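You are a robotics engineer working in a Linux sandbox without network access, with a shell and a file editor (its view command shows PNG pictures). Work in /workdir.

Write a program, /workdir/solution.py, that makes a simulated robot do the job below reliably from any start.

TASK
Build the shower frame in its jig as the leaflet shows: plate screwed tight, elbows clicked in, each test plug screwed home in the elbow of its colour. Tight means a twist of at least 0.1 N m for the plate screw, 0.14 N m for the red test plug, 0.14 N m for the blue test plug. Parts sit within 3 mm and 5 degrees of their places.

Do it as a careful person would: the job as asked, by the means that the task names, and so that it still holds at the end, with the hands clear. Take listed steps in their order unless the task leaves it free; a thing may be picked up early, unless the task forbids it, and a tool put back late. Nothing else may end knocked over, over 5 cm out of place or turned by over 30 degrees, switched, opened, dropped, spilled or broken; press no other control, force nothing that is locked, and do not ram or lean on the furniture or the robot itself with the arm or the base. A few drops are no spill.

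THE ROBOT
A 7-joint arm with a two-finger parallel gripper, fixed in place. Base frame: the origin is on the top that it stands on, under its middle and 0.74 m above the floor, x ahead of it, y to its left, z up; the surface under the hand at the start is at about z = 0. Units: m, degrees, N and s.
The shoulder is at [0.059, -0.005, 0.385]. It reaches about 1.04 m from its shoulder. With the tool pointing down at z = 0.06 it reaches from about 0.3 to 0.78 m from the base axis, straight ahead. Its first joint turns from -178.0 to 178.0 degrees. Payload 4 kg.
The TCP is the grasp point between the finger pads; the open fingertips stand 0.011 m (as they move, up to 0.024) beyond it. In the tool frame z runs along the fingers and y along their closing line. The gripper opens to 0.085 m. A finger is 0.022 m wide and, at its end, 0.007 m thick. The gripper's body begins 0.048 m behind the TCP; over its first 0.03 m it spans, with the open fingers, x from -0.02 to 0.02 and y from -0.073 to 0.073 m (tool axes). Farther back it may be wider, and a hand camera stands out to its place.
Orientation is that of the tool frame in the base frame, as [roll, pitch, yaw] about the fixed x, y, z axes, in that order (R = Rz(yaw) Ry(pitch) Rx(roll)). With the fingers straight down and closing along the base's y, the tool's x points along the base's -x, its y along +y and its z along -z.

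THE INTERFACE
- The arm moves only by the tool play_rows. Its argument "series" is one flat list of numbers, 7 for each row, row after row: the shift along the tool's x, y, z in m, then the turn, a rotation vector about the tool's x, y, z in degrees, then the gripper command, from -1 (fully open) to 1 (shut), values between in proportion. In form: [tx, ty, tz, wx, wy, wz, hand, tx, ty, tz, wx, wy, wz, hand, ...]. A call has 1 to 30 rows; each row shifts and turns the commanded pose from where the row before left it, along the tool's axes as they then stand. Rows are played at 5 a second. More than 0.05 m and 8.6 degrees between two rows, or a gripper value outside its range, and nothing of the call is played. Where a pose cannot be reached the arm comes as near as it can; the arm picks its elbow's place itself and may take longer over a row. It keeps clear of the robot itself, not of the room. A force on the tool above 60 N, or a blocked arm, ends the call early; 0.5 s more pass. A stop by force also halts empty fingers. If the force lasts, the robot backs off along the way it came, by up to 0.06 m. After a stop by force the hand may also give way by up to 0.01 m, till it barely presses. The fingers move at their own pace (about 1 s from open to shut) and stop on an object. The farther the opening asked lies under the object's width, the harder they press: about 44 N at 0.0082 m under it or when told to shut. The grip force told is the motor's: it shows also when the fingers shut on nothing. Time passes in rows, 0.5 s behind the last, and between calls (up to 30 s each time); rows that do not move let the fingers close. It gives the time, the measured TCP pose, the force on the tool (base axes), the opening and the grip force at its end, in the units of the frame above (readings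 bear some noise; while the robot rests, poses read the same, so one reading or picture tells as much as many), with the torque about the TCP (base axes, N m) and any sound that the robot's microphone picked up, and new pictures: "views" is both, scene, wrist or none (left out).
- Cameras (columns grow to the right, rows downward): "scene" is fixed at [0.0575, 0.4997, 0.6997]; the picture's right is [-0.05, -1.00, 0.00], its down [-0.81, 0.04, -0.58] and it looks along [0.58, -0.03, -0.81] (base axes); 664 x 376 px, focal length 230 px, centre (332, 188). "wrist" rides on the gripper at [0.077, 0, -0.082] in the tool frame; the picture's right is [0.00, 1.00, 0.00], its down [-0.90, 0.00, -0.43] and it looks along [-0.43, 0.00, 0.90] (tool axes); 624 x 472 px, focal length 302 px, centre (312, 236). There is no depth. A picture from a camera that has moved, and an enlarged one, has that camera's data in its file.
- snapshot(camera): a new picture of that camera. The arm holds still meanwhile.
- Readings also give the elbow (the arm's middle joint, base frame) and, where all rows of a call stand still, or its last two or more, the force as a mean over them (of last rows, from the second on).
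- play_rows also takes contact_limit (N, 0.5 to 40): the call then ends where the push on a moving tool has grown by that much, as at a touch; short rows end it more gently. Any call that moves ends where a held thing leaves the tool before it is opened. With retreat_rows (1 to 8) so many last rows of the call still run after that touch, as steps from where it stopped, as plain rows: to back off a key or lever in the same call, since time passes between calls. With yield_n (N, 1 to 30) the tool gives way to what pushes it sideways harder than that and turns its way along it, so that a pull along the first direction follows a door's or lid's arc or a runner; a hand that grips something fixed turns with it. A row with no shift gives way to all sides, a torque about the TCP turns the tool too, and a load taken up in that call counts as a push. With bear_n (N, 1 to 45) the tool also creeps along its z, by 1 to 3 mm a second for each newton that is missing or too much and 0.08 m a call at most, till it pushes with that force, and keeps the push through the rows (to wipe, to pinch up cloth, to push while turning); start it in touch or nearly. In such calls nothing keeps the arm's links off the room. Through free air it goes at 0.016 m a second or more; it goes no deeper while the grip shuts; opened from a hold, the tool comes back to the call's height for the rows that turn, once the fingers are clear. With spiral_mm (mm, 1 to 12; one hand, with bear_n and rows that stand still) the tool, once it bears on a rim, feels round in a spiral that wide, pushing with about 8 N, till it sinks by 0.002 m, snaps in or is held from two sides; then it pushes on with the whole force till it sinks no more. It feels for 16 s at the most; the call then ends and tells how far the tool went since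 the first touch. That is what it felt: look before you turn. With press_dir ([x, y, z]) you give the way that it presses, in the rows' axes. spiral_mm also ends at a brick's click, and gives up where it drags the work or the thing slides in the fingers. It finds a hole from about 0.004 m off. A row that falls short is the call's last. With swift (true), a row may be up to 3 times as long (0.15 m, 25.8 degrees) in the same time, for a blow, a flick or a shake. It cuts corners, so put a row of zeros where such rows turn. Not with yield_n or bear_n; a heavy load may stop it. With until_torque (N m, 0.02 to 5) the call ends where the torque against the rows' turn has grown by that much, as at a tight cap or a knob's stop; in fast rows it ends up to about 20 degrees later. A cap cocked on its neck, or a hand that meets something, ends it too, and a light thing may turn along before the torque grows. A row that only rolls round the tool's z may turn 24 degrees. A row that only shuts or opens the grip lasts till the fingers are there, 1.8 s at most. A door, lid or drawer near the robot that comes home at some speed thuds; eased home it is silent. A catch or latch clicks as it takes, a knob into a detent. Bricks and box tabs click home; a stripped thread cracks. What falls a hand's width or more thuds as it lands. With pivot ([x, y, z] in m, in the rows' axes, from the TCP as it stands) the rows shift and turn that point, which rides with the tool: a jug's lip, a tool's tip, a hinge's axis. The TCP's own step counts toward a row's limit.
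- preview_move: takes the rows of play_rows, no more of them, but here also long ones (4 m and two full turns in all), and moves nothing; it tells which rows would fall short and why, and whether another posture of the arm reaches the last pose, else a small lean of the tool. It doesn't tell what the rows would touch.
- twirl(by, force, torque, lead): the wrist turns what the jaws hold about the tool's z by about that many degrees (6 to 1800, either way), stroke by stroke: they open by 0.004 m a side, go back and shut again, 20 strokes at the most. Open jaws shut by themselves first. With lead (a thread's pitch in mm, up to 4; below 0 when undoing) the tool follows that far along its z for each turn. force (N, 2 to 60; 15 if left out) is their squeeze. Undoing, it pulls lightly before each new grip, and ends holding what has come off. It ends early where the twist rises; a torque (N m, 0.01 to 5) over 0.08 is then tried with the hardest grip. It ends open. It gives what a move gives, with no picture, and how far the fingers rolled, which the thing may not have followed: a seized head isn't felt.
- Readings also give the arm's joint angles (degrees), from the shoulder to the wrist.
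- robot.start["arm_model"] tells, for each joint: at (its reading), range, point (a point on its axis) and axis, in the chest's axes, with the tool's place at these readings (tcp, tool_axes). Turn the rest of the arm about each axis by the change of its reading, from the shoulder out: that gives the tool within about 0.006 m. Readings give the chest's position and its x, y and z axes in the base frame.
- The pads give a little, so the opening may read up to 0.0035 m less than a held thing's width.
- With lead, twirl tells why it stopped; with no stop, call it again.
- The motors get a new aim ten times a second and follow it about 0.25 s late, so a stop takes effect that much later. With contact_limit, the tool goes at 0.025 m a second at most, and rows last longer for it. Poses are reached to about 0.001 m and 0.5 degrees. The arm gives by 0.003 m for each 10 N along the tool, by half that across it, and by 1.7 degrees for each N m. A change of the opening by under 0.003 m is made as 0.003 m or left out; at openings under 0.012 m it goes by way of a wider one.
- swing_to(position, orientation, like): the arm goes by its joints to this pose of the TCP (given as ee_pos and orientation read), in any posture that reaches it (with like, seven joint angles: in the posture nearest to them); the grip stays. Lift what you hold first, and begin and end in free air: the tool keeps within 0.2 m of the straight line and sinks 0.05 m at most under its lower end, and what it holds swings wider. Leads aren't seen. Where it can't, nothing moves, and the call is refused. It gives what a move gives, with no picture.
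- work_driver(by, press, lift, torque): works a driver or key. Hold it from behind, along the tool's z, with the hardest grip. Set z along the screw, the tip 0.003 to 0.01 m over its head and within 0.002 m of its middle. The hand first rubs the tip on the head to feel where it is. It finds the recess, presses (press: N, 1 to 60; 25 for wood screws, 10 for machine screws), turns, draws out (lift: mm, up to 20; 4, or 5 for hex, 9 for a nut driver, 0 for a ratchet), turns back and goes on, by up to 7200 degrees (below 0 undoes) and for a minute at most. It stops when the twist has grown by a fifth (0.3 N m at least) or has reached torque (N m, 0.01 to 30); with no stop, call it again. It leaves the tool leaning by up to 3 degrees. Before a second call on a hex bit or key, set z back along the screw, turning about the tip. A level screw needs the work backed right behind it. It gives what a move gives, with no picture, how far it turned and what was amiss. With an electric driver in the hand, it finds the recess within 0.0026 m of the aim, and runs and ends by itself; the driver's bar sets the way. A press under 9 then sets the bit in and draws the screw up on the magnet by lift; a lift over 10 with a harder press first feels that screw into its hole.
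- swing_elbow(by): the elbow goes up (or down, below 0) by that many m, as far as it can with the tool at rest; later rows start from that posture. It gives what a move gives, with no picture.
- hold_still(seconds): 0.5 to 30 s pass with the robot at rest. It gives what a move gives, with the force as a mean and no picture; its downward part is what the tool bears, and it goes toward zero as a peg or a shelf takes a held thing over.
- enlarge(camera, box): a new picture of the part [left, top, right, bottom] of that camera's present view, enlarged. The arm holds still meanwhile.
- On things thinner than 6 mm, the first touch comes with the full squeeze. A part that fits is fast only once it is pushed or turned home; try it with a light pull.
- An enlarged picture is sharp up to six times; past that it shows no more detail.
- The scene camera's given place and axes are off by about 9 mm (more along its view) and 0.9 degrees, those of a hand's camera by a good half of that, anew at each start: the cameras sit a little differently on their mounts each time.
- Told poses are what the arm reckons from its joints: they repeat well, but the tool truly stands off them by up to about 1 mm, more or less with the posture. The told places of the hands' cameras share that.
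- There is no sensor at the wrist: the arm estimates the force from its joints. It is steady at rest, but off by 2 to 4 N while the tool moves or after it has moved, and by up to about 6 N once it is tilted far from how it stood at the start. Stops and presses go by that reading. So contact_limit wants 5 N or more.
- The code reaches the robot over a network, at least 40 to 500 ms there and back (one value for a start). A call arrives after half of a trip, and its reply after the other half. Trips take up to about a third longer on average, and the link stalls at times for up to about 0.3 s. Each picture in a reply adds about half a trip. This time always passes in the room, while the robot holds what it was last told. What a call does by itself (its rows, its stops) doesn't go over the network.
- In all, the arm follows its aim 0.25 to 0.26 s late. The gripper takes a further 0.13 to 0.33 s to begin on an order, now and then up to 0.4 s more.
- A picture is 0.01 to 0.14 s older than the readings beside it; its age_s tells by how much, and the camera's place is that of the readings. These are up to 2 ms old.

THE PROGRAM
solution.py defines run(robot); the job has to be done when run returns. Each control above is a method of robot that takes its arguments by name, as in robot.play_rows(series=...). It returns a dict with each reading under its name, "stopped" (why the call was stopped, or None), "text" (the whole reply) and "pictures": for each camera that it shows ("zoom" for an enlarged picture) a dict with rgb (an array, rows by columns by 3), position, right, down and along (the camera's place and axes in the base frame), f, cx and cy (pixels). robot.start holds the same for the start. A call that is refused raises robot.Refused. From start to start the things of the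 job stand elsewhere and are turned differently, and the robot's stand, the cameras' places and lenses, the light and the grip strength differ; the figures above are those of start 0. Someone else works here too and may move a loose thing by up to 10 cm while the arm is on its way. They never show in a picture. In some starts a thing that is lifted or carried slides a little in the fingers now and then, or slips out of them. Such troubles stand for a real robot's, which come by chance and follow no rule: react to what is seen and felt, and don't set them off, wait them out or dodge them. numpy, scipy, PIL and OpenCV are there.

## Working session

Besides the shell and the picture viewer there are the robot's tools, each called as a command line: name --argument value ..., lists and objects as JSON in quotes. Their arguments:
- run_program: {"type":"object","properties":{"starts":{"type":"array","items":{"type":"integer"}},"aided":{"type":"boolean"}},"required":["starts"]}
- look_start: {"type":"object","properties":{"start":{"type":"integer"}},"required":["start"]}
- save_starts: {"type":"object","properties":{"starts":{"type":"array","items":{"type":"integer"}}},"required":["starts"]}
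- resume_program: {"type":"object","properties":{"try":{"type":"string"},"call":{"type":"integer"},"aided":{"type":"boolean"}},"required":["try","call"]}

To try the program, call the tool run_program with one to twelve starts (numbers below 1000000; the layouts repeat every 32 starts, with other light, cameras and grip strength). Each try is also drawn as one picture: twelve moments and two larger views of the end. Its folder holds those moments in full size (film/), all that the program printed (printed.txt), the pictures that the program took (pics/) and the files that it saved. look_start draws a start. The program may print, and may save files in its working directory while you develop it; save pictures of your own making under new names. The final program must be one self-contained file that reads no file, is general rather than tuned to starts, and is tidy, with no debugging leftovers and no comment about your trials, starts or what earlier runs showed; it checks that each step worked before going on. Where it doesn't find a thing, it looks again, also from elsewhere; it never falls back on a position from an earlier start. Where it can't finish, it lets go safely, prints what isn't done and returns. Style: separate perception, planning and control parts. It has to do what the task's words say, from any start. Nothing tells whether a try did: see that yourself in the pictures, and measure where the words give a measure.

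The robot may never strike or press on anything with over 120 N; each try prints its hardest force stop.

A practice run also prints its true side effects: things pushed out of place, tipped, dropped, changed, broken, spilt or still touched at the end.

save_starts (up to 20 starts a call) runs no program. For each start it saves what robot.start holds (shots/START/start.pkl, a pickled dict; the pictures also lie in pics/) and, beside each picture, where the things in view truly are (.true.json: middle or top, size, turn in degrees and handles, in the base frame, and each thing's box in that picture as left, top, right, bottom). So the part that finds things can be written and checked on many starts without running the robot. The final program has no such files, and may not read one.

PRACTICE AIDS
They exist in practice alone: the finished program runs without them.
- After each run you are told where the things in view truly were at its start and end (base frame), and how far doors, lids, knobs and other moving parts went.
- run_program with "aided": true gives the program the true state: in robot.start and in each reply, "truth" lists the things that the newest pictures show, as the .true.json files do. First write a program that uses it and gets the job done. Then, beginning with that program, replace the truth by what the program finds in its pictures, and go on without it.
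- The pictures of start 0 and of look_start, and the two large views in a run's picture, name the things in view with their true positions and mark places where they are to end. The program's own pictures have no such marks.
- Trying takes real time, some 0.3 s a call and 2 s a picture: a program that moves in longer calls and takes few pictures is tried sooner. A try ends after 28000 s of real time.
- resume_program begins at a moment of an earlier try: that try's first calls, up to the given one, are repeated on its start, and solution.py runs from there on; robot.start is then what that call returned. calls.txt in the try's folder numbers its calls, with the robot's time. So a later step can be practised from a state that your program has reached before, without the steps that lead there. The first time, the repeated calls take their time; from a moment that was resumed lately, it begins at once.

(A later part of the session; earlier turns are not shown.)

```bash
cd /workdir && cat src/34_scene.py && cat src/32_finding.py
```

```text
class Thing:
    """Something on the bench, with its pose as last seen."""

    def __init__(self, name, shape, pattern=None, yaws=(0,), slack=(8, 6, 3), spins=(0,), sure=0.38):
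        self.name, self.shape, self.pattern, self.yaws, self.spins = name, shape, pattern, yaws, spins
        self.sure = sure
        self.slack = (slack[0] * MM, slack[1] * MM, 0, 0, 0, slack[2])
        self.pose = self.marks = self.colours = None
        self.size = float(np.ptp(shape.bounds, axis=0).max())
        self.lost = self.riding = False

    @property
    def middle(self):
        return apply(self.pose, np.mean(self.shape.bounds, axis=0))


class Scene:
    """Where the jig, the kit and the things round them are."""

    def __init__(self):
        def board(name, shape, x, y, z, step):
            return Thing(name, shape, wood_pattern(x, y, z), range(-90, 90, step), (12, 7, step + 1))

        self.level, self.bench_colour = 0.0, None
        self.room, self.pedestal = room_shape(), pedestal_shape()
        self.jig = board("jig", jig_shape(), 128, 182, 15, 3)
        self.stand = board("screw stand", stand_shape(), 40, 18, 15, 8)
        self.leaflet = Thing("leaflet", leaflet_shape(), leaflet_pattern(), range(-90, 90, 2), (8, 20, 2))
        self.driver = Thing("screwdriver", driver_shape(), driver_pattern(), range(0, 360, 4), (3, 5, 6), (0, 180), 0.25)
        self.clip_noggin = board("clip noggin", with_clips(noggin_shape()), 170, 22.5, 32, 2)
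        self.drilled_noggin = board("drilled noggin", with_inserts(noggin_shape()), 170, 22.5, 32, 2)
        self.clip_noggin.marks, self.drilled_noggin.marks = with_clips(Shape()), with_inserts(Shape())
        self.studs = [board(f"{which} stud", stud_shape(), 110, 19, 55, 3) for which in ("first", "second")]
        self.plate = Thing("mixer plate", with_rings(plate_shape()), plate_pattern(), range(0, 360, 2), (5, 5, 3))
        self.plate.marks = with_rings(Shape())
        self.elbows = {colour: Thing(f"{colour} elbow", elbow_shape(), elbow_pattern(colour), range(0, 360, 3))
                       for colour in COLOURS}
        self.plugs = {colour: Thing(f"{colour} test plug", plug_shape(), plug_pattern(colour), slack=(6, 6, 14),
                                    spins=range(0, 180, 20)) for colour in COLOURS}
        self.screws = [Thing(f"{which} plate screw", screw_shape()) for which in ("first", "second")]
        self.things = [self.jig, self.leaflet, self.drilled_noggin, self.clip_noggin, *self.studs, self.stand,
                       self.plate, *self.elbows.values(), *self.plugs.values(), self.driver, *self.screws]

    def bodies(self, *without):
        """The (shape, pose) pairs of what stands on the bench."""
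        return [(self.pedestal, np.eye(4))] + [(thing.shape, thing.pose) for thing in self.things
                                               if thing.pose is not None and not thing.riding and thing not in without]

    def loose_near(self, thing, distance):
        """The other things that lie loose on the bench within a distance of one, the nearest first; no screws."""
        def away(other):
            return other.shape.distance(apply(inv(other.pose), [thing.middle]))[0]

        return sorted((other for other in self.things
                       if other not in (thing, self.jig, self.leaflet, *self.screws) and other.pose is not None
                       and not other.riding and away(other) < distance
                       and apply(other.pose, other.shape.probes)[:, 2].min() < self.level + 8 * MM), key=away)

    def chart(self, views, centre=(0.3, 0.05), span=(0.65, 0.9), height=0.0):
        chart = Chart(views, self.level + height, np.subtract(centre, span), np.add(centre, span))
        self.bench_colour = chart.balance(self.bench_colour)
        return chart

    def on_bench(self, spots, margin=0.0):
        """Which spots lie on the bench, and not under the robot's own foot."""
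        if self.jig.pose is None:
            return np.linalg.norm(spots, axis=1) < 0.6
        x, y, _ = apply(inv(self.jig.pose), np.insert(spots, 2, 0, axis=1)).T
        return ((x > margin - 0.4) & (x < 0.41 - margin) & (np.abs(y) < 0.66 - margin)
                & (self.pedestal.distance(np.insert(spots, 2, 0.05, axis=1)) > 0.015))

    def vacant(self, spots, *without, margin=0.0):
        """Which spots lie on the bench and under none of the known things."""
        vacant = self.on_bench(spots, margin)
        for shape, pose in self.bodies(*without)[1:]:
            local = apply(inv(pose), np.insert(spots, 2, 0, axis=1))[:, :2]
            vacant &= np.any((local < shape.bounds[0][:2]) | (local > shape.bounds[1][:2]), axis=1)
        return vacant

    def merit(self, thing, found, views):
        """How well a fit shows. A part's marks count for or against it, where they would be in sight."""
        if not thing.marks:
            return found.merit
        bodies = [*self.bodies(thing), (thing.shape, found.pose)]
        marks = fit(thing.marks, found.pose, views, np.zeros(6), bodies)
        support = 0 if thing is self.plate and rings_swapped(found.pose, views, bodies) else marks.support
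        return found.merit + 0.6 * (support - 0.33) * min(1, marks.count / 170)

    def search(self, chart, thing, sure=0.0):
        """Looks for a thing on a chart and keeps the pose at which its edges show best."""
        matches = chart.match(thing.pattern, thing.yaws, lambda spots: self.vacant(spots, thing), 4)
        others = self.bodies(thing)
        fits = [fit(thing.shape, pose @ turn(EZ, spin), chart.views, thing.slack, others)
                for score, pose in matches if score > 0.6 * matches[0][0] for spin in thing.spins]
        fits = [found for found in fits if found.merit > thing.sure and self.merit(thing, found, chart.views) > sure]
        if thing.marks:
            fits = [fit(thing.marks, found.pose, chart.views, np.zeros(6), others) for found in fits]
            fits = [found for found in fits if found.support > 0.3]
        thing.pose = max(fits, key=lambda found: found.support).pose if fits else None
        if thing.pose is not None and thing.colours is None:
            thing.colours = palette(colour_cells(colours_at(apply(thing.pose, thing.shape.filling), chart.views, others)))
        return thing.pose is not None

    def guess(self, views, thing, centre, span, misses):
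        """About where round a point the views show a thing's colours, away from where it was missed twice."""
        def allowed(cells):
            tries = sum(np.linalg.norm((cells - miss)[:, :2], axis=1) < 0.1 for miss in misses)
            return self.on_bench(cells[:, :2]) & (tries < 2)

        cells = Hull(views, thing.colours, self.bodies(thing), self.level, centre, span, span / 50).likeliest(thing.shape, allowed)
        return cells[np.linalg.norm(cells - cells[0], axis=1) < thing.size].mean(0)

    def search_anyhow(self, views, thing, centre, span):
        """Looks round a point for a thing that may lie on any side, and on top of other things."""
        on_foot = [thing.pose] if self.search(self.chart(views, centre, span + np.full(2, 0.1)), thing) else []
        for height in LEDGES[1:]:
            chart = self.chart(views, centre, span + np.full(2, 0.1), height)
            on_foot += [pose for _, pose in chart.match(thing.pattern, thing.yaws, self.on_bench, 1)]
        if self.search_from(views, thing, on_foot, 0.7):
            return True
        hull = Hull(views, thing.colours, self.bodies(thing), self.level, centre, span)
        return self.search_from(views, thing, [*on_foot, *hull.poses(thing.shape)], thing.sure + 0.2,
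                                lambda pose: 0.28 * hull.fill_at(apply(pose, thing.shape.filling)))

    def search_from(self, views, thing, poses, sure, bonus=lambda pose: 0):
        """Fits a thing freely, starting from each of some rough poses, and keeps the best if that is good enough."""
        others, middle = self.bodies(thing), thing.shape.filling.mean(0)
        levers = np.linalg.norm(np.cross(np.eye(3)[:, None], thing.shape.probes - middle), axis=2).max(1)
        slack = np.r_[8 * MM, 8 * MM, 8 * MM, np.minimum(20, np.degrees(8 * MM / levers))]

        def settled(pose, scale, effort):
            return fit(thing.shape, pose, views, scale * slack, others, pose @ shift(*middle), effort=effort)

        def is_apart(pose):
            return all(np.mean(shape.distance(apply(inv(place) @ pose, thing.shape.filling)) < 0) < 0.3 for shape, place in others)

        rough = [settled(pose, 1, 120000) for pose in poses if is_apart(pose)]
        rough = sorted(rough, key=lambda found: self.merit(thing, found, views))[-3:]
        fits = [settled(settled(found.pose, 0.6, 120000).pose, 0.2, 9000) for found in rough]
        merits = [self.merit(thing, found, views) + bonus(found.pose) for found in fits]
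        thing.pose = fits[np.argmax(merits)].pose if fits and max(merits) > sure else None
        return thing.pose is not None

    def bears(self, points):
        """Which points lie on free bench or on top of a known thing, with room for a screw."""
        def inside(rise, *without):
            return np.any([shape.distance(apply(inv(pose), points + rise * EZ)) < 0 for shape, pose in self.bodies(*without)], axis=0)

        free = self.vacant(points[:, :2]) & (self.pedestal.distance(points + 0.07 * EZ) > 0.02)
        on_top = inside(-5 * MM, self.leaflet, self.driver, *self.plugs.values()) & ~inside(6 * MM)
        return np.where(points[:, 2] < self.level + 2 * MM, free, on_top)

    def hidden(self, point, eye, *without, radius=0.0):
        """The share of a level patch round a point that lies behind the known things, but for those it belongs to."""
        patch, behind = point + radius * np.array([0 * EX, EX, EY, -EX, -EY]), False
        for shape, pose in self.bodies(*without):
            local = apply(inv(pose), patch)
            distances = shape.distance(local)
            if distances[0] > 2 * MM:
                behind |= (distances > 0) & shape.hides(apply(inv(pose), eye), local)
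        return np.mean(behind)

    def specks(self, chart):
        """Spots on a chart at which a screw may lie, the likeliest first."""
        points = chart.specks(self.bodies())
        return list(points[self.bears(points)])

    def ground(self, point):
        """Where a thing that falls from a point comes down."""
        return point - EZ * min(point[2] - self.level, *(shape.entry(apply(inv(pose), point), -pose[2:3, :3])[0]
                                                         for shape, pose in self.bodies(*self.screws)))

    def screw_merit(self, screw, found, views):
        """How well a fit shows a screw: not at all where none can be; the thread of one that lies counts for or against."""
        spine = apply(found.pose, np.outer((2, -7, -16), EZ) * MM)
        lying, sight = abs(found.pose[2, 2]) < 0.87, unit(views[0].pose[:3, 3] - spine[1])
        gaps = {thing: thing.shape.distance(apply(inv(thing.pose), spine))
                for thing in self.things if thing is not screw and thing.pose is not None}
        borne = min(spine[:, 2].min() - self.level, *(gaps[thing].min() for thing in gaps if thing is not self.leaflet)) < 8 * MM
        sunk = spine[:, 2].min() < self.level - 3 * MM or any(head < 0 or lying and shank < -2.5 * MM for head, shank, _ in gaps.values())
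        twin = any(np.linalg.norm(np.cross(sight, other.middle - spine[1])) < 5 * MM for other in self.screws if other in gaps)
        if sunk or twin or not borne:
            return 0
        thread = ramp(max(thread_depth(view, found.pose) for view in views), 0.06, 0.18)
        return found.merit + (0.27 * thread - 0.17 if lying else -0.1)

    def screw_poses(self, screw, point, view):
        """The likeliest poses near a point of a screw that lies there, or stands in a hole, on its tip or on its head."""
        others, ground = self.bodies(screw), shift(*self.ground(point + 6 * MM * EZ))
        starts = [(lying_screw(0, 0, 0, yaw) @ shift(z=5 * MM), (14 * MM, 14 * MM, 0, 0, 0, 11)) for yaw in range(0, 360, 20)]
        starts += [(shift(x * MM, y * MM) @ pose, (4 * MM, 4 * MM, 2 * MM, 0, 0, 0))
                   for x, y in itertools.product((-9, -3, 3, 9), repeat=2)
                   for pose in (shift(z=7 * MM), shift(z=16 * MM), shift(z=4 * MM) @ turn(EY, 180))]
        fits = [fit(screw.shape, ground @ pose, [view], slack, others, ground, effort=25000) for pose, slack in starts]
        poses = []
        for merit, i in sorted(((self.screw_merit(screw, found, [view]), i) for i, found in enumerate(fits)), reverse=True):
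            if merit > 0.3 and all(np.dot(gap(fits[i].pose, pose), (1, MM / 10)) > 3 * MM for pose in poses):
                poses.append(fits[i].pose)
        return poses[:3]

    def confirm_screw(self, screw, poses, views):
        """Fits a screw to all views, from poses that the first shows at an unsure depth. Tells how well it shows."""
        others, sight = self.bodies(screw), unit(views[0].pose[:3, 3] - poses[0][:3, 3])
        starts = [shift(*depth * MM * sight) @ pose for pose in poses for depth in (0, -6, 6, -12, 12)]
        fits = [fit(screw.shape, pose, views, (2 * MM, 2 * MM, 3 * MM, 9, 9, 12), others,
                    shift(*apply(pose, (0, 0, -6 * MM))) @ inv(stood_on(sight)), effort=25000) for pose in starts]
        merits = [self.screw_merit(screw, found, views) for found in fits]
        screw.pose = fits[np.argmax(merits)].pose
        return max(merits)


# -----------------------------------------------------------------------------
# Finding things: colour patterns on charts of the bench, confirmed by their edges
# -----------------------------------------------------------------------------

def ramp(values, zero, one):
    return np.clip((values - zero) / (one - zero), 0, 1)


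def colour_classes(rgb, bench):
    """How much (0 to 255) each pixel belongs to each colour of the kit, judged against the bench's own colour."""
    logs = np.log(rgb.astype(np.float32) + 8) - np.log(bench.astype(np.float32) + 8)
    light, red, blue = logs[..., 1], logs[..., 0] - logs[..., 1], logs[..., 2] - logs[..., 1]
    glare = 0.5 * ramp(rgb[..., 0].astype(np.float32), 200, 245)
    classes = {
        "wood": ramp(red - blue + glare, 0.22, 0.45) * ramp(red, 0.7, 0.5) * ramp(blue, -1.1, -0.85)
        * ramp(light, -1.2, -0.8),
        "brass": ramp(blue, -0.6, -0.95) * ramp(red, 0.8, 0.55),
        "red": ramp(red + 0.5 * blue.clip(max=0), 0.1, 0.7),
        "blue": ramp(blue - red, 0.1, 0.7),
        "orange": ramp(red, 0.3, 0.5) * ramp(red, 1.0, 0.8) * ramp(blue, -0.2, -0.4),
        "dark": ramp(light, -0.25, -0.55) * ramp(np.abs(red - blue), 0.6, 0.4),
        "paper": ramp(light, 0.1, 0.35) * ramp(red - blue, 0.5, 0.35),
    }
    return {colour: (255 * share).astype(np.uint8) for colour, share in classes.items()}


class Chart:
    """What a set of views shows, seen from straight above at any height over the bench."""

    CELL = 3 * MM

    def __init__(self, views, level, low, high):
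        self.views, self.level, self.low = views, level, np.array(low)
        axes = [np.arange(a, b, self.CELL) for a, b in zip(low, high)]
        self.cells = np.stack(np.meshgrid(*axes, indexing="ij"), axis=-1)
        self.masks = [view.open_pixels() for view in views]
        self.classes, self.layers = [], {}

    def balance(self, bench=None):
        """Sorts the pixels by colour. Returns the bench's colour: the commonest, unless it is given."""
        if bench is None:
            rgb = np.vstack([self.drawn(view, view.rgb, 0)[self.drawn(view, mask, 0) > 127][::23]
                             for view, mask in zip(self.views, self.masks)]).astype(float)
            warmth = np.log((rgb[:, 0] + 8) / (rgb[:, 2] + 8))
            bench = np.median(rgb[warmth < np.percentile(warmth, 45)], axis=0)
        self.classes = [colour_classes(view.rgb, bench) for view in self.views]
        return bench

    def drawn(self, view, picture, height):
        """A picture of a view as it falls on the chart's cells at a height."""
        cells = np.array([(0, self.CELL, self.low[0]), (self.CELL, 0, self.low[1]), (0, 0, self.level + height), (0, 0, 1)])
        lens = np.array([(view.focal, 0, view.centre[0]), (0, view.focal, view.centre[1]), (0, 0, 1)])
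        return cv2.warpPerspective(picture, lens @ inv(view.pose)[:3] @ cells, self.cells.shape[1::-1],
                                   flags=cv2.INTER_LINEAR | cv2.WARP_INVERSE_MAP)

    def layer(self, colour, height):
        """How much each cell shows a colour at a height. Wood has to show from the bench up to there."""
        if (colour, height) not in self.layers:
            self.layers[colour, height] = 1
            for z in (0, height, height) if colour == "wood" else (height,):
                total, count = np.zeros((2, *self.cells.shape[:2]), np.float32)
                for view, classes, mask in zip(self.views, self.classes, self.masks):
                    total += self.drawn(view, classes[colour] & mask, z)
                    count += self.drawn(view, mask, z)
                self.layers[colour, height] *= total / np.maximum(count, 255)
        return self.layers[colour, height]

    def match(self, pattern, yaws, allowed, count):
        """The best (score, pose) pairs of a pattern, among the places that allowed(points) lets through."""
        mask = allowed(self.cells.reshape(-1, 2)).reshape(self.cells.shape[:2])
        layers = [self.layer(colour, height) * mask for colour, height, _, _ in pattern]
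        spots = np.argwhere(layers[0] > 0.25)
        spots = spots[::len(spots) // 9000 + 1]
        anchor, found = pattern[0][3][0], []
        for yaw in yaws if len(spots) else ():
            rotation, scores = turn(EZ, yaw)[:2, :2], 0
            for layer, (_, _, weight, points) in zip(layers, pattern):
                index = spots[:, None] + ((points - anchor) @ rotation.T / self.CELL).round().astype(int)
                scores += weight * layer.take(index[..., 0] * layer.shape[1] + index[..., 1], mode="clip").mean(1)
            origins = self.low + spots * self.CELL - rotation @ anchor
            for _ in range(count):
                best = scores.argmax()
                found.append((scores[best], *origins[best], yaw))
                scores[np.linalg.norm(origins - origins[best], axis=1) < 0.03] = -9
        chosen = []
        for score, x, y, yaw in sorted(found, reverse=True):
            if score > 0 and all(np.hypot(x - pose[0, 3], y - pose[1, 3]) > 0.03 for _, pose in chosen):
                chosen.append((float(score), flat(x, y, self.level, yaw)))
        return chosen[:count]

    def specks(self, others):
        """Places where something small stands out from the ground in all views that see them, the plainest first."""
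        total, weight = 0, 0
        for view in self.views:
            free = view.open_pixels(others, self.level + 5 * MM) > 0
            light = np.log(view.rgb.astype(np.float32).mean(2) + 8)
            smooth = cv2.GaussianBlur(light * free, (0, 0), 7) / cv2.GaussianBlur(free + 1e-6, (0, 0), 7)
            filled = np.where(free, light, smooth)
            ground = cv2.medianBlur((filled * 45).clip(0, 255).astype(np.uint8), 19) / 45
            detail = cv2.GaussianBlur(filled, (0, 0), 0.7) - cv2.GaussianBlur(filled, (0, 0), 2)
            contrast = np.abs(detail).clip(max=0.12) + 0.5 * (ground - cv2.GaussianBlur(filled, (0, 0), 1)).clip(0, 0.3)
            seen = self.drawn(view, free.astype(np.float32), 4 * MM)
            total = total + self.drawn(view, contrast.astype(np.float32), 4 * MM) * seen
            weight = weight + seen
        mean = total / (weight + 0.5)
        energy = ndimage.gaussian_filter(mean, 1.3)
        strokes = [cv2.line(np.zeros((15, 15), np.uint8), (7 - x, 7 - y), (7 + x, 7 + y), 1)
                   for x, y in [(7, k) for k in range(-7, 7, 2)] + [(k, 7) for k in range(-5, 9, 2)]]
        energy -= np.max([cv2.morphologyEx(energy, cv2.MORPH_OPEN, stroke) for stroke in strokes], axis=0)
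        peaks = (energy == ndimage.maximum_filter(energy, 7)) & (energy > 0)
        return np.insert(self.cells[peaks][np.argsort(-energy[peaks])], 2, self.level, axis=1)
```

```bash
cd /workdir && cat src/60_skills.py
```

```text
# =============================================================================
# Skills: looking, finding, picking up and putting down
# =============================================================================

def count_near(points, point):
    """How many of some points stand for the same small thing as a given one."""
    return sum(np.linalg.norm(other - point) < 8 * MM for other in points)


class Looker:
    """Takes the hand about by free ways and keeps the scene up to date."""

    def __init__(self, robot):
        self.arm, self.camera, self.scene = Arm(robot), Camera(), Scene()
        self.reach = Reach(robot.start)
        self.planner = Planner(self.reach, self.scene)
        self.first_picture = robot.start["pictures"]["wrist"]
        self.load, self.overview = None, []
        self.specks, self.blanks, self.doubts, self.misses = [], [], [], []

    def travel(self, goal):
        """Takes the hand to a pose by a free way."""
        arm, step = self.arm, 0.03 if self.load else 0.042
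        for _ in range(6):
            up, hops, down = self.planner.route(arm.aim, arm.joints, goal, arm.opening, self.load)
            if gap(up[0], up[-1])[0] > self.planner.NO_CLIMB:
                arm.follow(paced(up, step))
                self.check_load()
                continue
            there = all(self.hop(joints) for joints in hops)
            if there and np.any(np.greater(gap(down[0], goal), (0.01 * MM, 0.01))):
                there = arm.follow(paced(down, step), rest=2)
            self.check_load()
            if there:
                return arm.trust_readings()
        raise Trouble(f"the arm didn't get through: {arm.stopped or 'it fell short'}")

    def hop(self, joints):
        """Swings the arm into a posture or, if that is refused, takes the tool along the same way by rows."""
        arm, reach = self.arm, self.reach
        try:
            return arm.swing(reach.pose_of(joints), joints)
        except arm.robot.Refused:
            return arm.follow(paced([arm.aim, *reach.sweep(arm.joints, joints)[1:]], 0.03), rest=2)

    def open_hand(self):
        """Opens the fingers fully; higher up, if they would meet something where they are."""
        arm, planner = self.arm, self.planner
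        if min(planner.clearance(arm.aim, opening) for opening in np.linspace(arm.opening, FULL_OPENING, 4)[1:]) < 2 * MM:
            up = planner.climb(arm.aim, self.scene.level + 0.17, arm.opening, None)
            if up:
                arm.follow(paced(up, 0.02))
        arm.grip(FULL_OPENING)

    def visit(self, spots):
        """Takes the open hand to the first of some poses to which there is a free way."""
        self.open_hand()
        for spot in itertools.islice(spots, 8):
            with contextlib.suppress(NoWay):
                return self.travel(spot)
        raise NoWay("found no place to look from")

    def check_load(self):
        if self.load and self.arm.opening < self.load.width - min(4 * MM, self.load.width / 2):
            thing, hold, _ = self.load
            thing.pose, self.load = self.arm.pose @ hold, None
            thing.pose[2, 3], thing.lost = self.scene.level, True
            raise Trouble(f"the {thing.name} has left the fingers")

    def look(self, point=None, radius=None):
        """A view from where the hand is, enlarged round a point if a radius is given."""
        state = self.arm.pose, self.arm.opening, self.camera, self.load
        box = radius and View(self.first_picture, *state).box_round(point + np.vstack([np.eye(3), -np.eye(3)]) * radius)
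        return View(self.arm.picture(box), *state)

    def look_at(self, thing):
        """A view that is enlarged if the thing is small."""
        return self.look() if thing.size > 0.06 else self.look(thing.middle, thing.size / 2 + 8 * MM)

    def look_down_at(self, point, distance, radius=None, patch=0.0):
        """A view from about straight over a point."""
        self.visit(self.planner.viewpoints(point, distance, self.arm.aim, self.camera.mount, patch))
        return self.look(point, radius)

    def sweep(self, azimuths, roll, leans):
        for azimuth, lean in zip(azimuths, itertools.cycle(leans)):
            self.travel(self.reach.polar(0.36, azimuth, 0.36, roll, (lean, -10)))
            self.overview.append(self.look())

    def overlook(self):
        """Sweeps the camera over the whole bench, there and back."""
        scene, self.overview = self.scene, []
        self.open_hand()
        self.sweep((80, 50, 20, -10), 90, (18, 0))
        jig = scene.jig.pose
        if jig is None:
            matches = scene.chart(self.overview).match(scene.jig.pattern, scene.jig.yaws, scene.vacant, 1)
            jig = matches[0][1] if matches else np.eye(4)
        ahead = heading(jig[:3, 0])
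        self.sweep(np.arange(-40, ahead - 71, -30), 90, (0,))
        self.sweep(np.linspace(ahead - 75, min(ahead + 78, 85), 6), -90, (-18, -18, 0, -18, -8, -8))
        return self.overview

    def survey(self):
        """Calibrates the camera and finds the jig and the kit."""
        arm, scene = self.arm, self.scene
        arm.move(shift(z=max(0, 0.36 - arm.pose[2, 3])) @ arm.pose)
        self.overlook()
        scene.level = self.camera.calibrate(self.overview)
        chart = scene.chart(self.overview)
        if not scene.search(chart, scene.jig):
            raise Trouble("can't find the jig")
        for thing in scene.things:
            if thing.pattern and thing.pose is None:
                scene.search(chart, thing)
        self.specks = scene.specks(chart)[:8]
        if all(stud.pose is not None for stud in scene.studs):
            scene.studs.sort(key=lambda stud: stud.pose[:3, 3] @ scene.jig.pose[:3, 1])

    def views_round(self, point, distance, count=3, apart=15, radius=None, taken=()):
        """Views of a spot from a few sides, which lie so many degrees apart and from those already taken."""
        views, mount = [], self.camera.mount
        self.open_hand()
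        for spot in self.planner.viewpoints(point, distance, self.arm.aim, mount):
            eye = (spot @ mount)[:3, 3]
            if all(angle_between(eye - point, view.pose[:3, 3] - point) > apart for view in [*taken, *views]):
                with contextlib.suppress(NoWay):
                    self.travel(spot)
                    views.append(self.look(point, radius))
            if len(views) == count:
                break
        if not views:
            raise NoWay("found no place to look from")
        return views

    def hunt(self, thing):
        """Finds a thing that isn't where it was, or whose place isn't known."""
        last, near = thing.pose, None if thing.pose is None else thing.middle
        thing.pose = None
        try:
            found = self.hunt_screw(thing, near) if thing in self.scene.screws else self.hunt_part(thing, near, last)
        finally:
            thing.lost = thing.pose is None
            thing.pose = last if thing.lost else thing.pose
        if not found:
            raise Trouble(f"can't find the {thing.name}")
        self.misses = []

    def look_round(self, thing):
        """Sees whether the loose things near one still lie where they did, and finds those that don't."""
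        others = [other for other in self.scene.loose_near(thing, 0.2) if not other.lost]
        view = self.look_down_at(thing.middle, 0.33) if others else None
        for other in others:
            found = fit(other.shape, other.pose, [view], (3 * MM, 3 * MM, 0, 0, 0, 2), self.scene.bodies(other))
            if found.count > 50 and found.support < 0.7 * other.sure:
                with contextlib.suppress(Trouble):
                    self.hunt(other)

    def hunt_part(self, thing, near, last):
        """Looks round a point and then all over the bench: for the thing on its foot, and else on any side."""
        scene = self.scene
        for centre, span in [(near, 0.25)] * (near is not None) + [(scene.jig.pose[:3, 3], 0.7)]:
            views = self.views_round(centre, 0.36, 4) if centre is near else self.overlook()
            if scene.search(scene.chart(views, centre[:2], (span + 0.1, span + 0.1)), thing, 0.68 * (thing.colours is not None)):
                return True
            if centre is near and scene.search_from(views, thing, [last], 0.72):
                return True
            spots = [] if thing.colours is None else [scene.guess(views, thing, centre[:2], span, self.misses)]
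            if spots and centre is near and np.linalg.norm((spots[0] - near)[:2]) > 0.05:
                spots.append(scene.ground(near + 0.2 * EZ) + 0.02 * EZ)
            for spot in spots:
                with contextlib.suppress(NoWay):
                    views = self.views_round(spot, 0.19 + 0.45 * thing.size, 5, 28)
                    if scene.search_anyhow(views, thing, spot[:2], 0.06 + 0.6 * thing.size):
                        return True
                self.misses.append(spot)
        return False

    def screw_places(self, near):
        """Points at which a screw may lie: round the point where it was, then all over the bench."""
        scene = self.scene

        def fresh(views, counts, *area):
            points = []
            for height, count in zip(LEDGES, counts):
                specks = scene.specks(scene.chart(views, *area, height=height))
                points += [point for point in specks if not count_near(self.blanks, point)][:count]
            return points

        if near is not None:
            yield scene.ground(near + 0.2 * EZ)
            points = fresh(self.views_round(near, 0.27), (6, 5, 3), near[:2], (0.2, 0.2))
            yield from sorted(points, key=lambda point: np.linalg.norm((point - near)[:2]))
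        while self.specks:
            yield self.specks.pop(0)
        yield from fresh(self.overlook(), (8, 3, 2))

    def check_place(self, screw, point):
        """Takes a close look at a point, and from two more sides at what seems to be a screw. Tells how well one shows."""
        with contextlib.suppress(NoWay):
            if self.scene.bears(point[None])[0]:
                view = self.look_down_at(point, 0.17, 0.025, 8 * MM)
                poses = self.scene.screw_poses(screw, point, view)
                if poses:
                    views = self.views_round(apply(poses[0], (0, 0, -6 * MM)), 0.17, 2, 20, 0.025, [view])
                    return self.scene.confirm_screw(screw, poses, [view, *views])
        return 0

    def hunt_screw(self, screw, near):
        """Takes the first screw that shows plainly; if none does, the best of the doubtful ones that is least tried."""
        doubtful = []
        for point in self.screw_places(near):
            merit = self.check_place(screw, point)
            if merit > 0.55:
                return True
            if merit > screw.sure:
                doubtful.append((merit - 0.2 * count_near(self.doubts, screw.middle), len(doubtful), screw.pose))
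            else:
                self.blanks.append(point)
            screw.pose = None
        if doubtful:
            screw.pose = max(doubtful)[2]
            self.doubts.append(screw.middle)
        return bool(doubtful)

    def refit(self, thing, views, reach, height=1.0, frame=None, tilt=0.0):
        """Corrects a thing's pose, which may be off by reach and height millimetres. Tells how well it showed; 0 if not."""
        others = self.scene.bodies(thing, self.load and self.load.thing)
        slack = (reach * MM, reach * MM, height * MM, tilt, tilt, min(15, np.degrees(2 * reach * MM / thing.size)))
        found = fit(thing.shape, thing.pose, views, slack, others, shift(*thing.middle) if frame is None else frame)
        if found.support > thing.sure and found.count > 30:
            thing.pose = found.pose
            return found.merit
        return 0

    def sight(self, thing, tool):
        """Views a thing from near, if it can be done with the hand turned like the given tool pose."""
        distance, mount = 0.15 + 0.5 * thing.size, self.camera.mount
        spots = [shift(*(thing.middle - apply(tool, mount[:3, 3] + scale * distance * turn(EY, -22)[:3, 2]))) @ tool
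                 for scale in (1, 1.15, 0.9, 1.4)]
        self.visit(spot for spot in itertools.chain(spots, self.planner.viewpoints(thing.middle, distance, tool, mount))
                   if self.planner.effort(spot) < 2.5 and self.planner.clearance(spot, FULL_OPENING) > 0.015
                   and not (thing in self.scene.screws and self.scene.hidden(thing.middle, apply(spot, mount[:3, 3]), thing)))
        return self.look_at(thing)


class Handler(Looker):
    """Picks things up and sets them down."""

    def fetch(self, thing, grasps, seats, **how):
        """Takes a thing up for one of the seats, by way of free bench if it lies badly. Returns that seat's number."""
        planner, screw, spared = self.planner, thing in self.scene.screws, [self.scene.stand, self.scene.driver]
        for moved in range(4):
            if thing.pose is None or thing.lost:
                self.hunt(thing)
            self.look_round(thing)
            if screw and not moved and planner.is_awkward(thing):
                with contextlib.suppress(NoWay):
                    self.drag(thing)
                    continue
            if planner.choose(thing, grasps, seats, 3 if screw and not moved else np.inf):
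                break
            way = planner.way_to_turn(thing, grasps[0], seats[0][:3, 3]) if screw else planner.way_to_clear(thing)
            if way:
                self.relocate(thing, *way, **how)
            else:
                self.make_room(thing, spared)
        return self.pick(thing, grasps, seats, **how)

    def relocate(self, thing, grasps, spots, **how):
        self.set_down(spots[self.pick(thing, grasps, spots, **how)])

    def make_room(self, thing, spared):
        """Takes away a loose part that hems a thing in, sparing it from then on, or else drags the thing into the open."""
        for other in self.scene.loose_near(thing, 0.05):
            way = other not in spared and not other.lost and self.planner.way_to_clear(other)
            if way:
                spared.append(other)
                self.relocate(other, *way)
                return self.hunt(other)
        self.drag(thing)

    def drag(self, thing):
        """Slides a hemmed-in part into the open under the tips of the shut fingers, if it still lies there."""
        arm, thing.lost = self.arm, True
        if self.refit(thing, self.views_round(thing.middle, 0.17 + 0.45 * thing.size, 2, 25), 6, 1.5):
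            tool, slide = self.planner.way_to_drag(thing)
            arm.grip(0)
            self.travel(shift(z=0.03) @ tool)
            if not arm.move(shift(z=-6 * MM) @ tool, 0.002, contact_limit=6):
                arm.move(slide @ arm.aim, 0.003, bear_n=8, press_dir=(-tool[2, :3]).tolist())
                arm.aim, thing.pose = arm.pose, slide @ thing.pose
            arm.move(shift(z=0.035) @ arm.aim, 0.01)

    def approach(self, thing, grasps, seats):
        """Brings the open fingers over a thing, looking as they go. Returns the grasp, the seat and the way left."""
        def plan():
            choice = self.planner.choose(thing, grasps, seats)
            if choice is None:
                raise Trouble(f"found no way to take the {thing.name}")
            return choice

        for _ in range(3):
            if thing.pose is None or thing.lost:
                self.hunt(thing)
            tilt = 4.0 * (thing not in self.scene.screws and thing.size < 0.1 and angle_between(thing.pose[:3, 2], EZ) > 5)
            thing.lost = not self.refit(thing, [self.sight(thing, plan()[0].on(thing))], 8, 1.5, tilt=tilt)
            if thing.lost:
                continue
            grasp, seat, opening = plan()
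            tool, body = grasp.on(thing), apply(thing.pose, thing.shape.probes)
            near = body[np.linalg.norm(body - tool[:3, 3], axis=1) < 0.12]
            rise = (near[:, 2].max() + 0.012 - apply(tool, hand_shape(round(opening, 3)).probes)[:, 2].min()) * way_out(tool)
            self.arm.grip(opening)
            self.planner.failed.append(tool)
            self.travel(shift(*rise) @ tool)
            view = self.look_at(thing)
            thing.lost = not (self.refit(thing, [view], 3, tilt=tilt) or self.scene.hidden(thing.middle, view.pose[:3, 3], thing))
            if not thing.lost:
                return grasp, seat, rise
        raise Trouble(f"the {thing.name} isn't where it was seen")

    def pick(self, thing, grasps, seats, feel=False, height=0.012):
        """Takes a thing up so that it can go on one of the seats. Returns that seat's number.

        With feel, the fingertips go down till they touch what the thing lies on.
        """
        arm = self.arm
        grasp, seat, rise = self.approach(thing, grasps, seats)
        tool = grasp.on(thing)
        arm.settle(shift(*rise) @ tool)
        if arm.move(shift(z=4 * MM * feel) @ tool, 0.005, contact_limit=9) and feel:
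            arm.move(shift(z=-3 * MM) @ tool, 0.0015, contact_limit=6)
            thing.pose[2, 3] += np.clip((arm.pose - tool)[2, 3], -1.5 * MM, 1.5 * MM)
        if (arm.pose - tool)[2, 3] > 3 * MM:
            raise Trouble(f"the fingers met something on their way down to the {thing.name}")
        self.lift(thing, grasp, height)
        self.planner.failed.pop()
        self.blanks = []
        return [other is seat for other in seats].index(True)

    def lift(self, thing, grasp, height):
        """Shuts the fingers on a thing, raises it a little and sees how it sits."""
        arm = self.arm
        arm.grip(0)
        tumbled = thing not in self.scene.screws and angle_between(thing.pose[:3, 2], EZ) > 15
        wider = 2 * MM + 3 * MM * tumbled + 0.035 * abs(grasp.askew[1, 2])
        if not (3 * MM < arm.opening if grasp.rough else -4 * MM < arm.opening - grasp.width < wider):
            thing.lost = tumbled or thing in self.scene.screws
            raise Trouble(f"the fingers closed to {arm.opening / MM:.0f} mm on the {thing.name}")
        width = 6 * MM if grasp.rough else min(arm.opening, grasp.width)
        self.load = Load(thing, grasp.askew @ inv(arm.pose) @ thing.pose, width)
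        arm.move(shift(z=height) @ arm.aim, 0.008, rest=1)
        if grasp.rough:
            return
        view = self.look_at_load()
        try:
            self.weigh_up(view)
        except Trouble:  # low down, the hand's own shadow may hide the edges
            arm.move(shift(*0.06 * way_out(arm.aim)) @ arm.aim, 0.012, rest=1)
            self.weigh_up(self.look_at_load())

    def look_at_load(self):
        self.check_load()
        self.load.thing.pose = self.arm.pose @ self.load.hold
        return self.look_at(self.load.thing)

    def weigh_up(self, view):
        """Sees how the load sits in the fingers, where it may have slid."""
        thing, hold, width = self.load
        pads = view.tool @ shift(z=fingertip(view.opening) - min(0.01, width / 3))

        def settled(pose, slide, sag):
            return fit(thing.shape, pose, [view], (slide, 1.5 * MM, slide, 1.5, sag, 1.5), frame=pads)

        found = settled(view.tool @ hold, MM, 1.5)
        slid = settled(settled(view.tool @ hold, 2.5 * MM if thing.size < 0.03 else 14 * MM, 10).pose, MM, 1.5)
        found = slid if slid.support > found.support + (0.15 if thing.size < 0.03 else 0.03) else found
        if found.support < thing.sure:
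            raise Trouble(f"can't make out the {thing.name} in the fingers")
        self.load = Load(thing, inv(view.tool) @ found.pose, width)

    def straighten(self, tip):
        """Takes a round load to hang along the fingers, its tip where it was seen, if it nearly does."""
        hold = self.load.hold
        if angle_between(hold[:3, 2], -EZ) < 4:
            straight = tool_down((0, 0, 0), heading(hold[:3, 0]))
            self.load = self.load._replace(hold=shift(*(apply(hold, tip) - apply(straight, tip))) @ straight)

    def line_up(self, seat, height, guides, peeks=()):
        """Brings the load to a height over seat(), which follows the guides as they are seen again."""
        views = []
        for peek in peeks:
            spots = [shift(*np.multiply(peek, scale)) @ shift(z=height) @ seat() @ inv(self.load.hold)
                     for scale in (1, 0.7, 0.4)]
            for spot in [spot for spot in spots if self.planner.is_free([spot, spot], 0.015, self.arm.opening, self.load)][:1]:
                self.travel(spot)
                views.append(self.look())
        self.travel(shift(z=height) @ seat() @ inv(self.load.hold))
        views.append(self.look_at_load())
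        self.weigh_up(views[-1])
        for guide in guides:
            known = guide.pose
            if self.refit(guide, views, 2, frame=seat() if len(guides) == 1 else None) < 0.25:
                guide.pose = known

    def lower(self, seat, entry, offsets, force=10, above=1.5 * MM, beyond=2.5 * MM):
        """Sets the load on its seat, slowly from the entry height on. Returns the seat as it was felt.

        Where the load is pushed aside on its way it follows that push; where it meets a rim it tries beside it.
        """
        arm, offsets, followed = self.arm, list(offsets), 0
        place = seat @ shift(*(np.array(offsets.pop(0)) * MM))
        while True:
            tool = place @ inv(self.load.hold)
            arm.settle(shift(z=entry) @ tool)
            arm.move(shift(z=-beyond) @ tool, 0.002, contact_limit=force)
            self.check_load()
            left = arm.pose @ self.load.hold - place
            if left[2, 3] < above:
                return place
            if np.hypot(*left[:2, 3]) > 0.9 * MM and followed < 3:
                place, followed = shift(*(1.3 * left[:2, 3])) @ place, followed + 1
            elif offsets:
                place = seat @ shift(*(np.array(offsets.pop(0)) * MM))
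            else:
                raise Trouble(f"the {self.load.thing.name} stays {left[2, 3] / MM:.0f} mm over its seat")

    def let_go(self, spare=4 * MM, rise=0.05):
        """Opens the fingers and rises clear of the load."""
        arm, (thing, hold, _) = self.arm, self.load
        thing.pose, self.load = arm.pose @ hold, None
        arm.grip(min(FULL_OPENING, max(arm.opening + 2 * spare + 2 * MM, 13 * MM)))
        arm.move(shift(*rise * way_out(arm.aim)) @ arm.aim, 0.02, rest=1)

    def put_aside(self):
        """Sets the load down on free bench or, if there is no way there, on what lies under it."""
        thing, hold, width = self.load
        thing.pose = self.arm.pose @ hold
        for spot in self.planner.places_to_release(thing, Grasp(inv(hold), width, (), 0)):
            with contextlib.suppress(NoWay):
                return self.set_down(spot)
        self.sink()
        self.planner.failed.append(thing.pose @ inv(hold))

    def set_down(self, spot):
        self.travel(shift(z=0.02) @ spot @ inv(self.load.hold))
        self.sink()

    def sink(self):
        """Lowers the load till it touches, and lets it go."""
        arm, (thing, hold, _) = self.arm, self.load
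        height = apply(arm.aim @ hold, thing.shape.probes)[:, 2].min() - self.scene.level
        arm.move(shift(z=-height - 4 * MM) @ arm.aim, 0.003, contact_limit=7)
        self.check_load()
        self.let_go()
        thing.lost = thing not in self.scene.screws

    def press_down(self, tool, opening, height, done):
        """Comes down from a height and presses with the fingertips, harder and harder till done() is true."""
        arm = self.arm
        arm.grip(opening)
        self.travel(shift(z=height) @ tool)
        arm.settle(shift(z=height - 2 * MM) @ tool)
        if not arm.move(shift(z=-5 * MM) @ tool, 0.002, contact_limit=6):
            for force in (25, 35, 45):
                if not done():
                    arm.bear(force)
            if not done():
                arm.move(shift(z=-2.5 * MM) @ arm.aim, 0.001, rest=2)
            arm.bear(2)
        arm.move(shift(z=0.03 + height) @ arm.aim, 0.01)
        return done()
```

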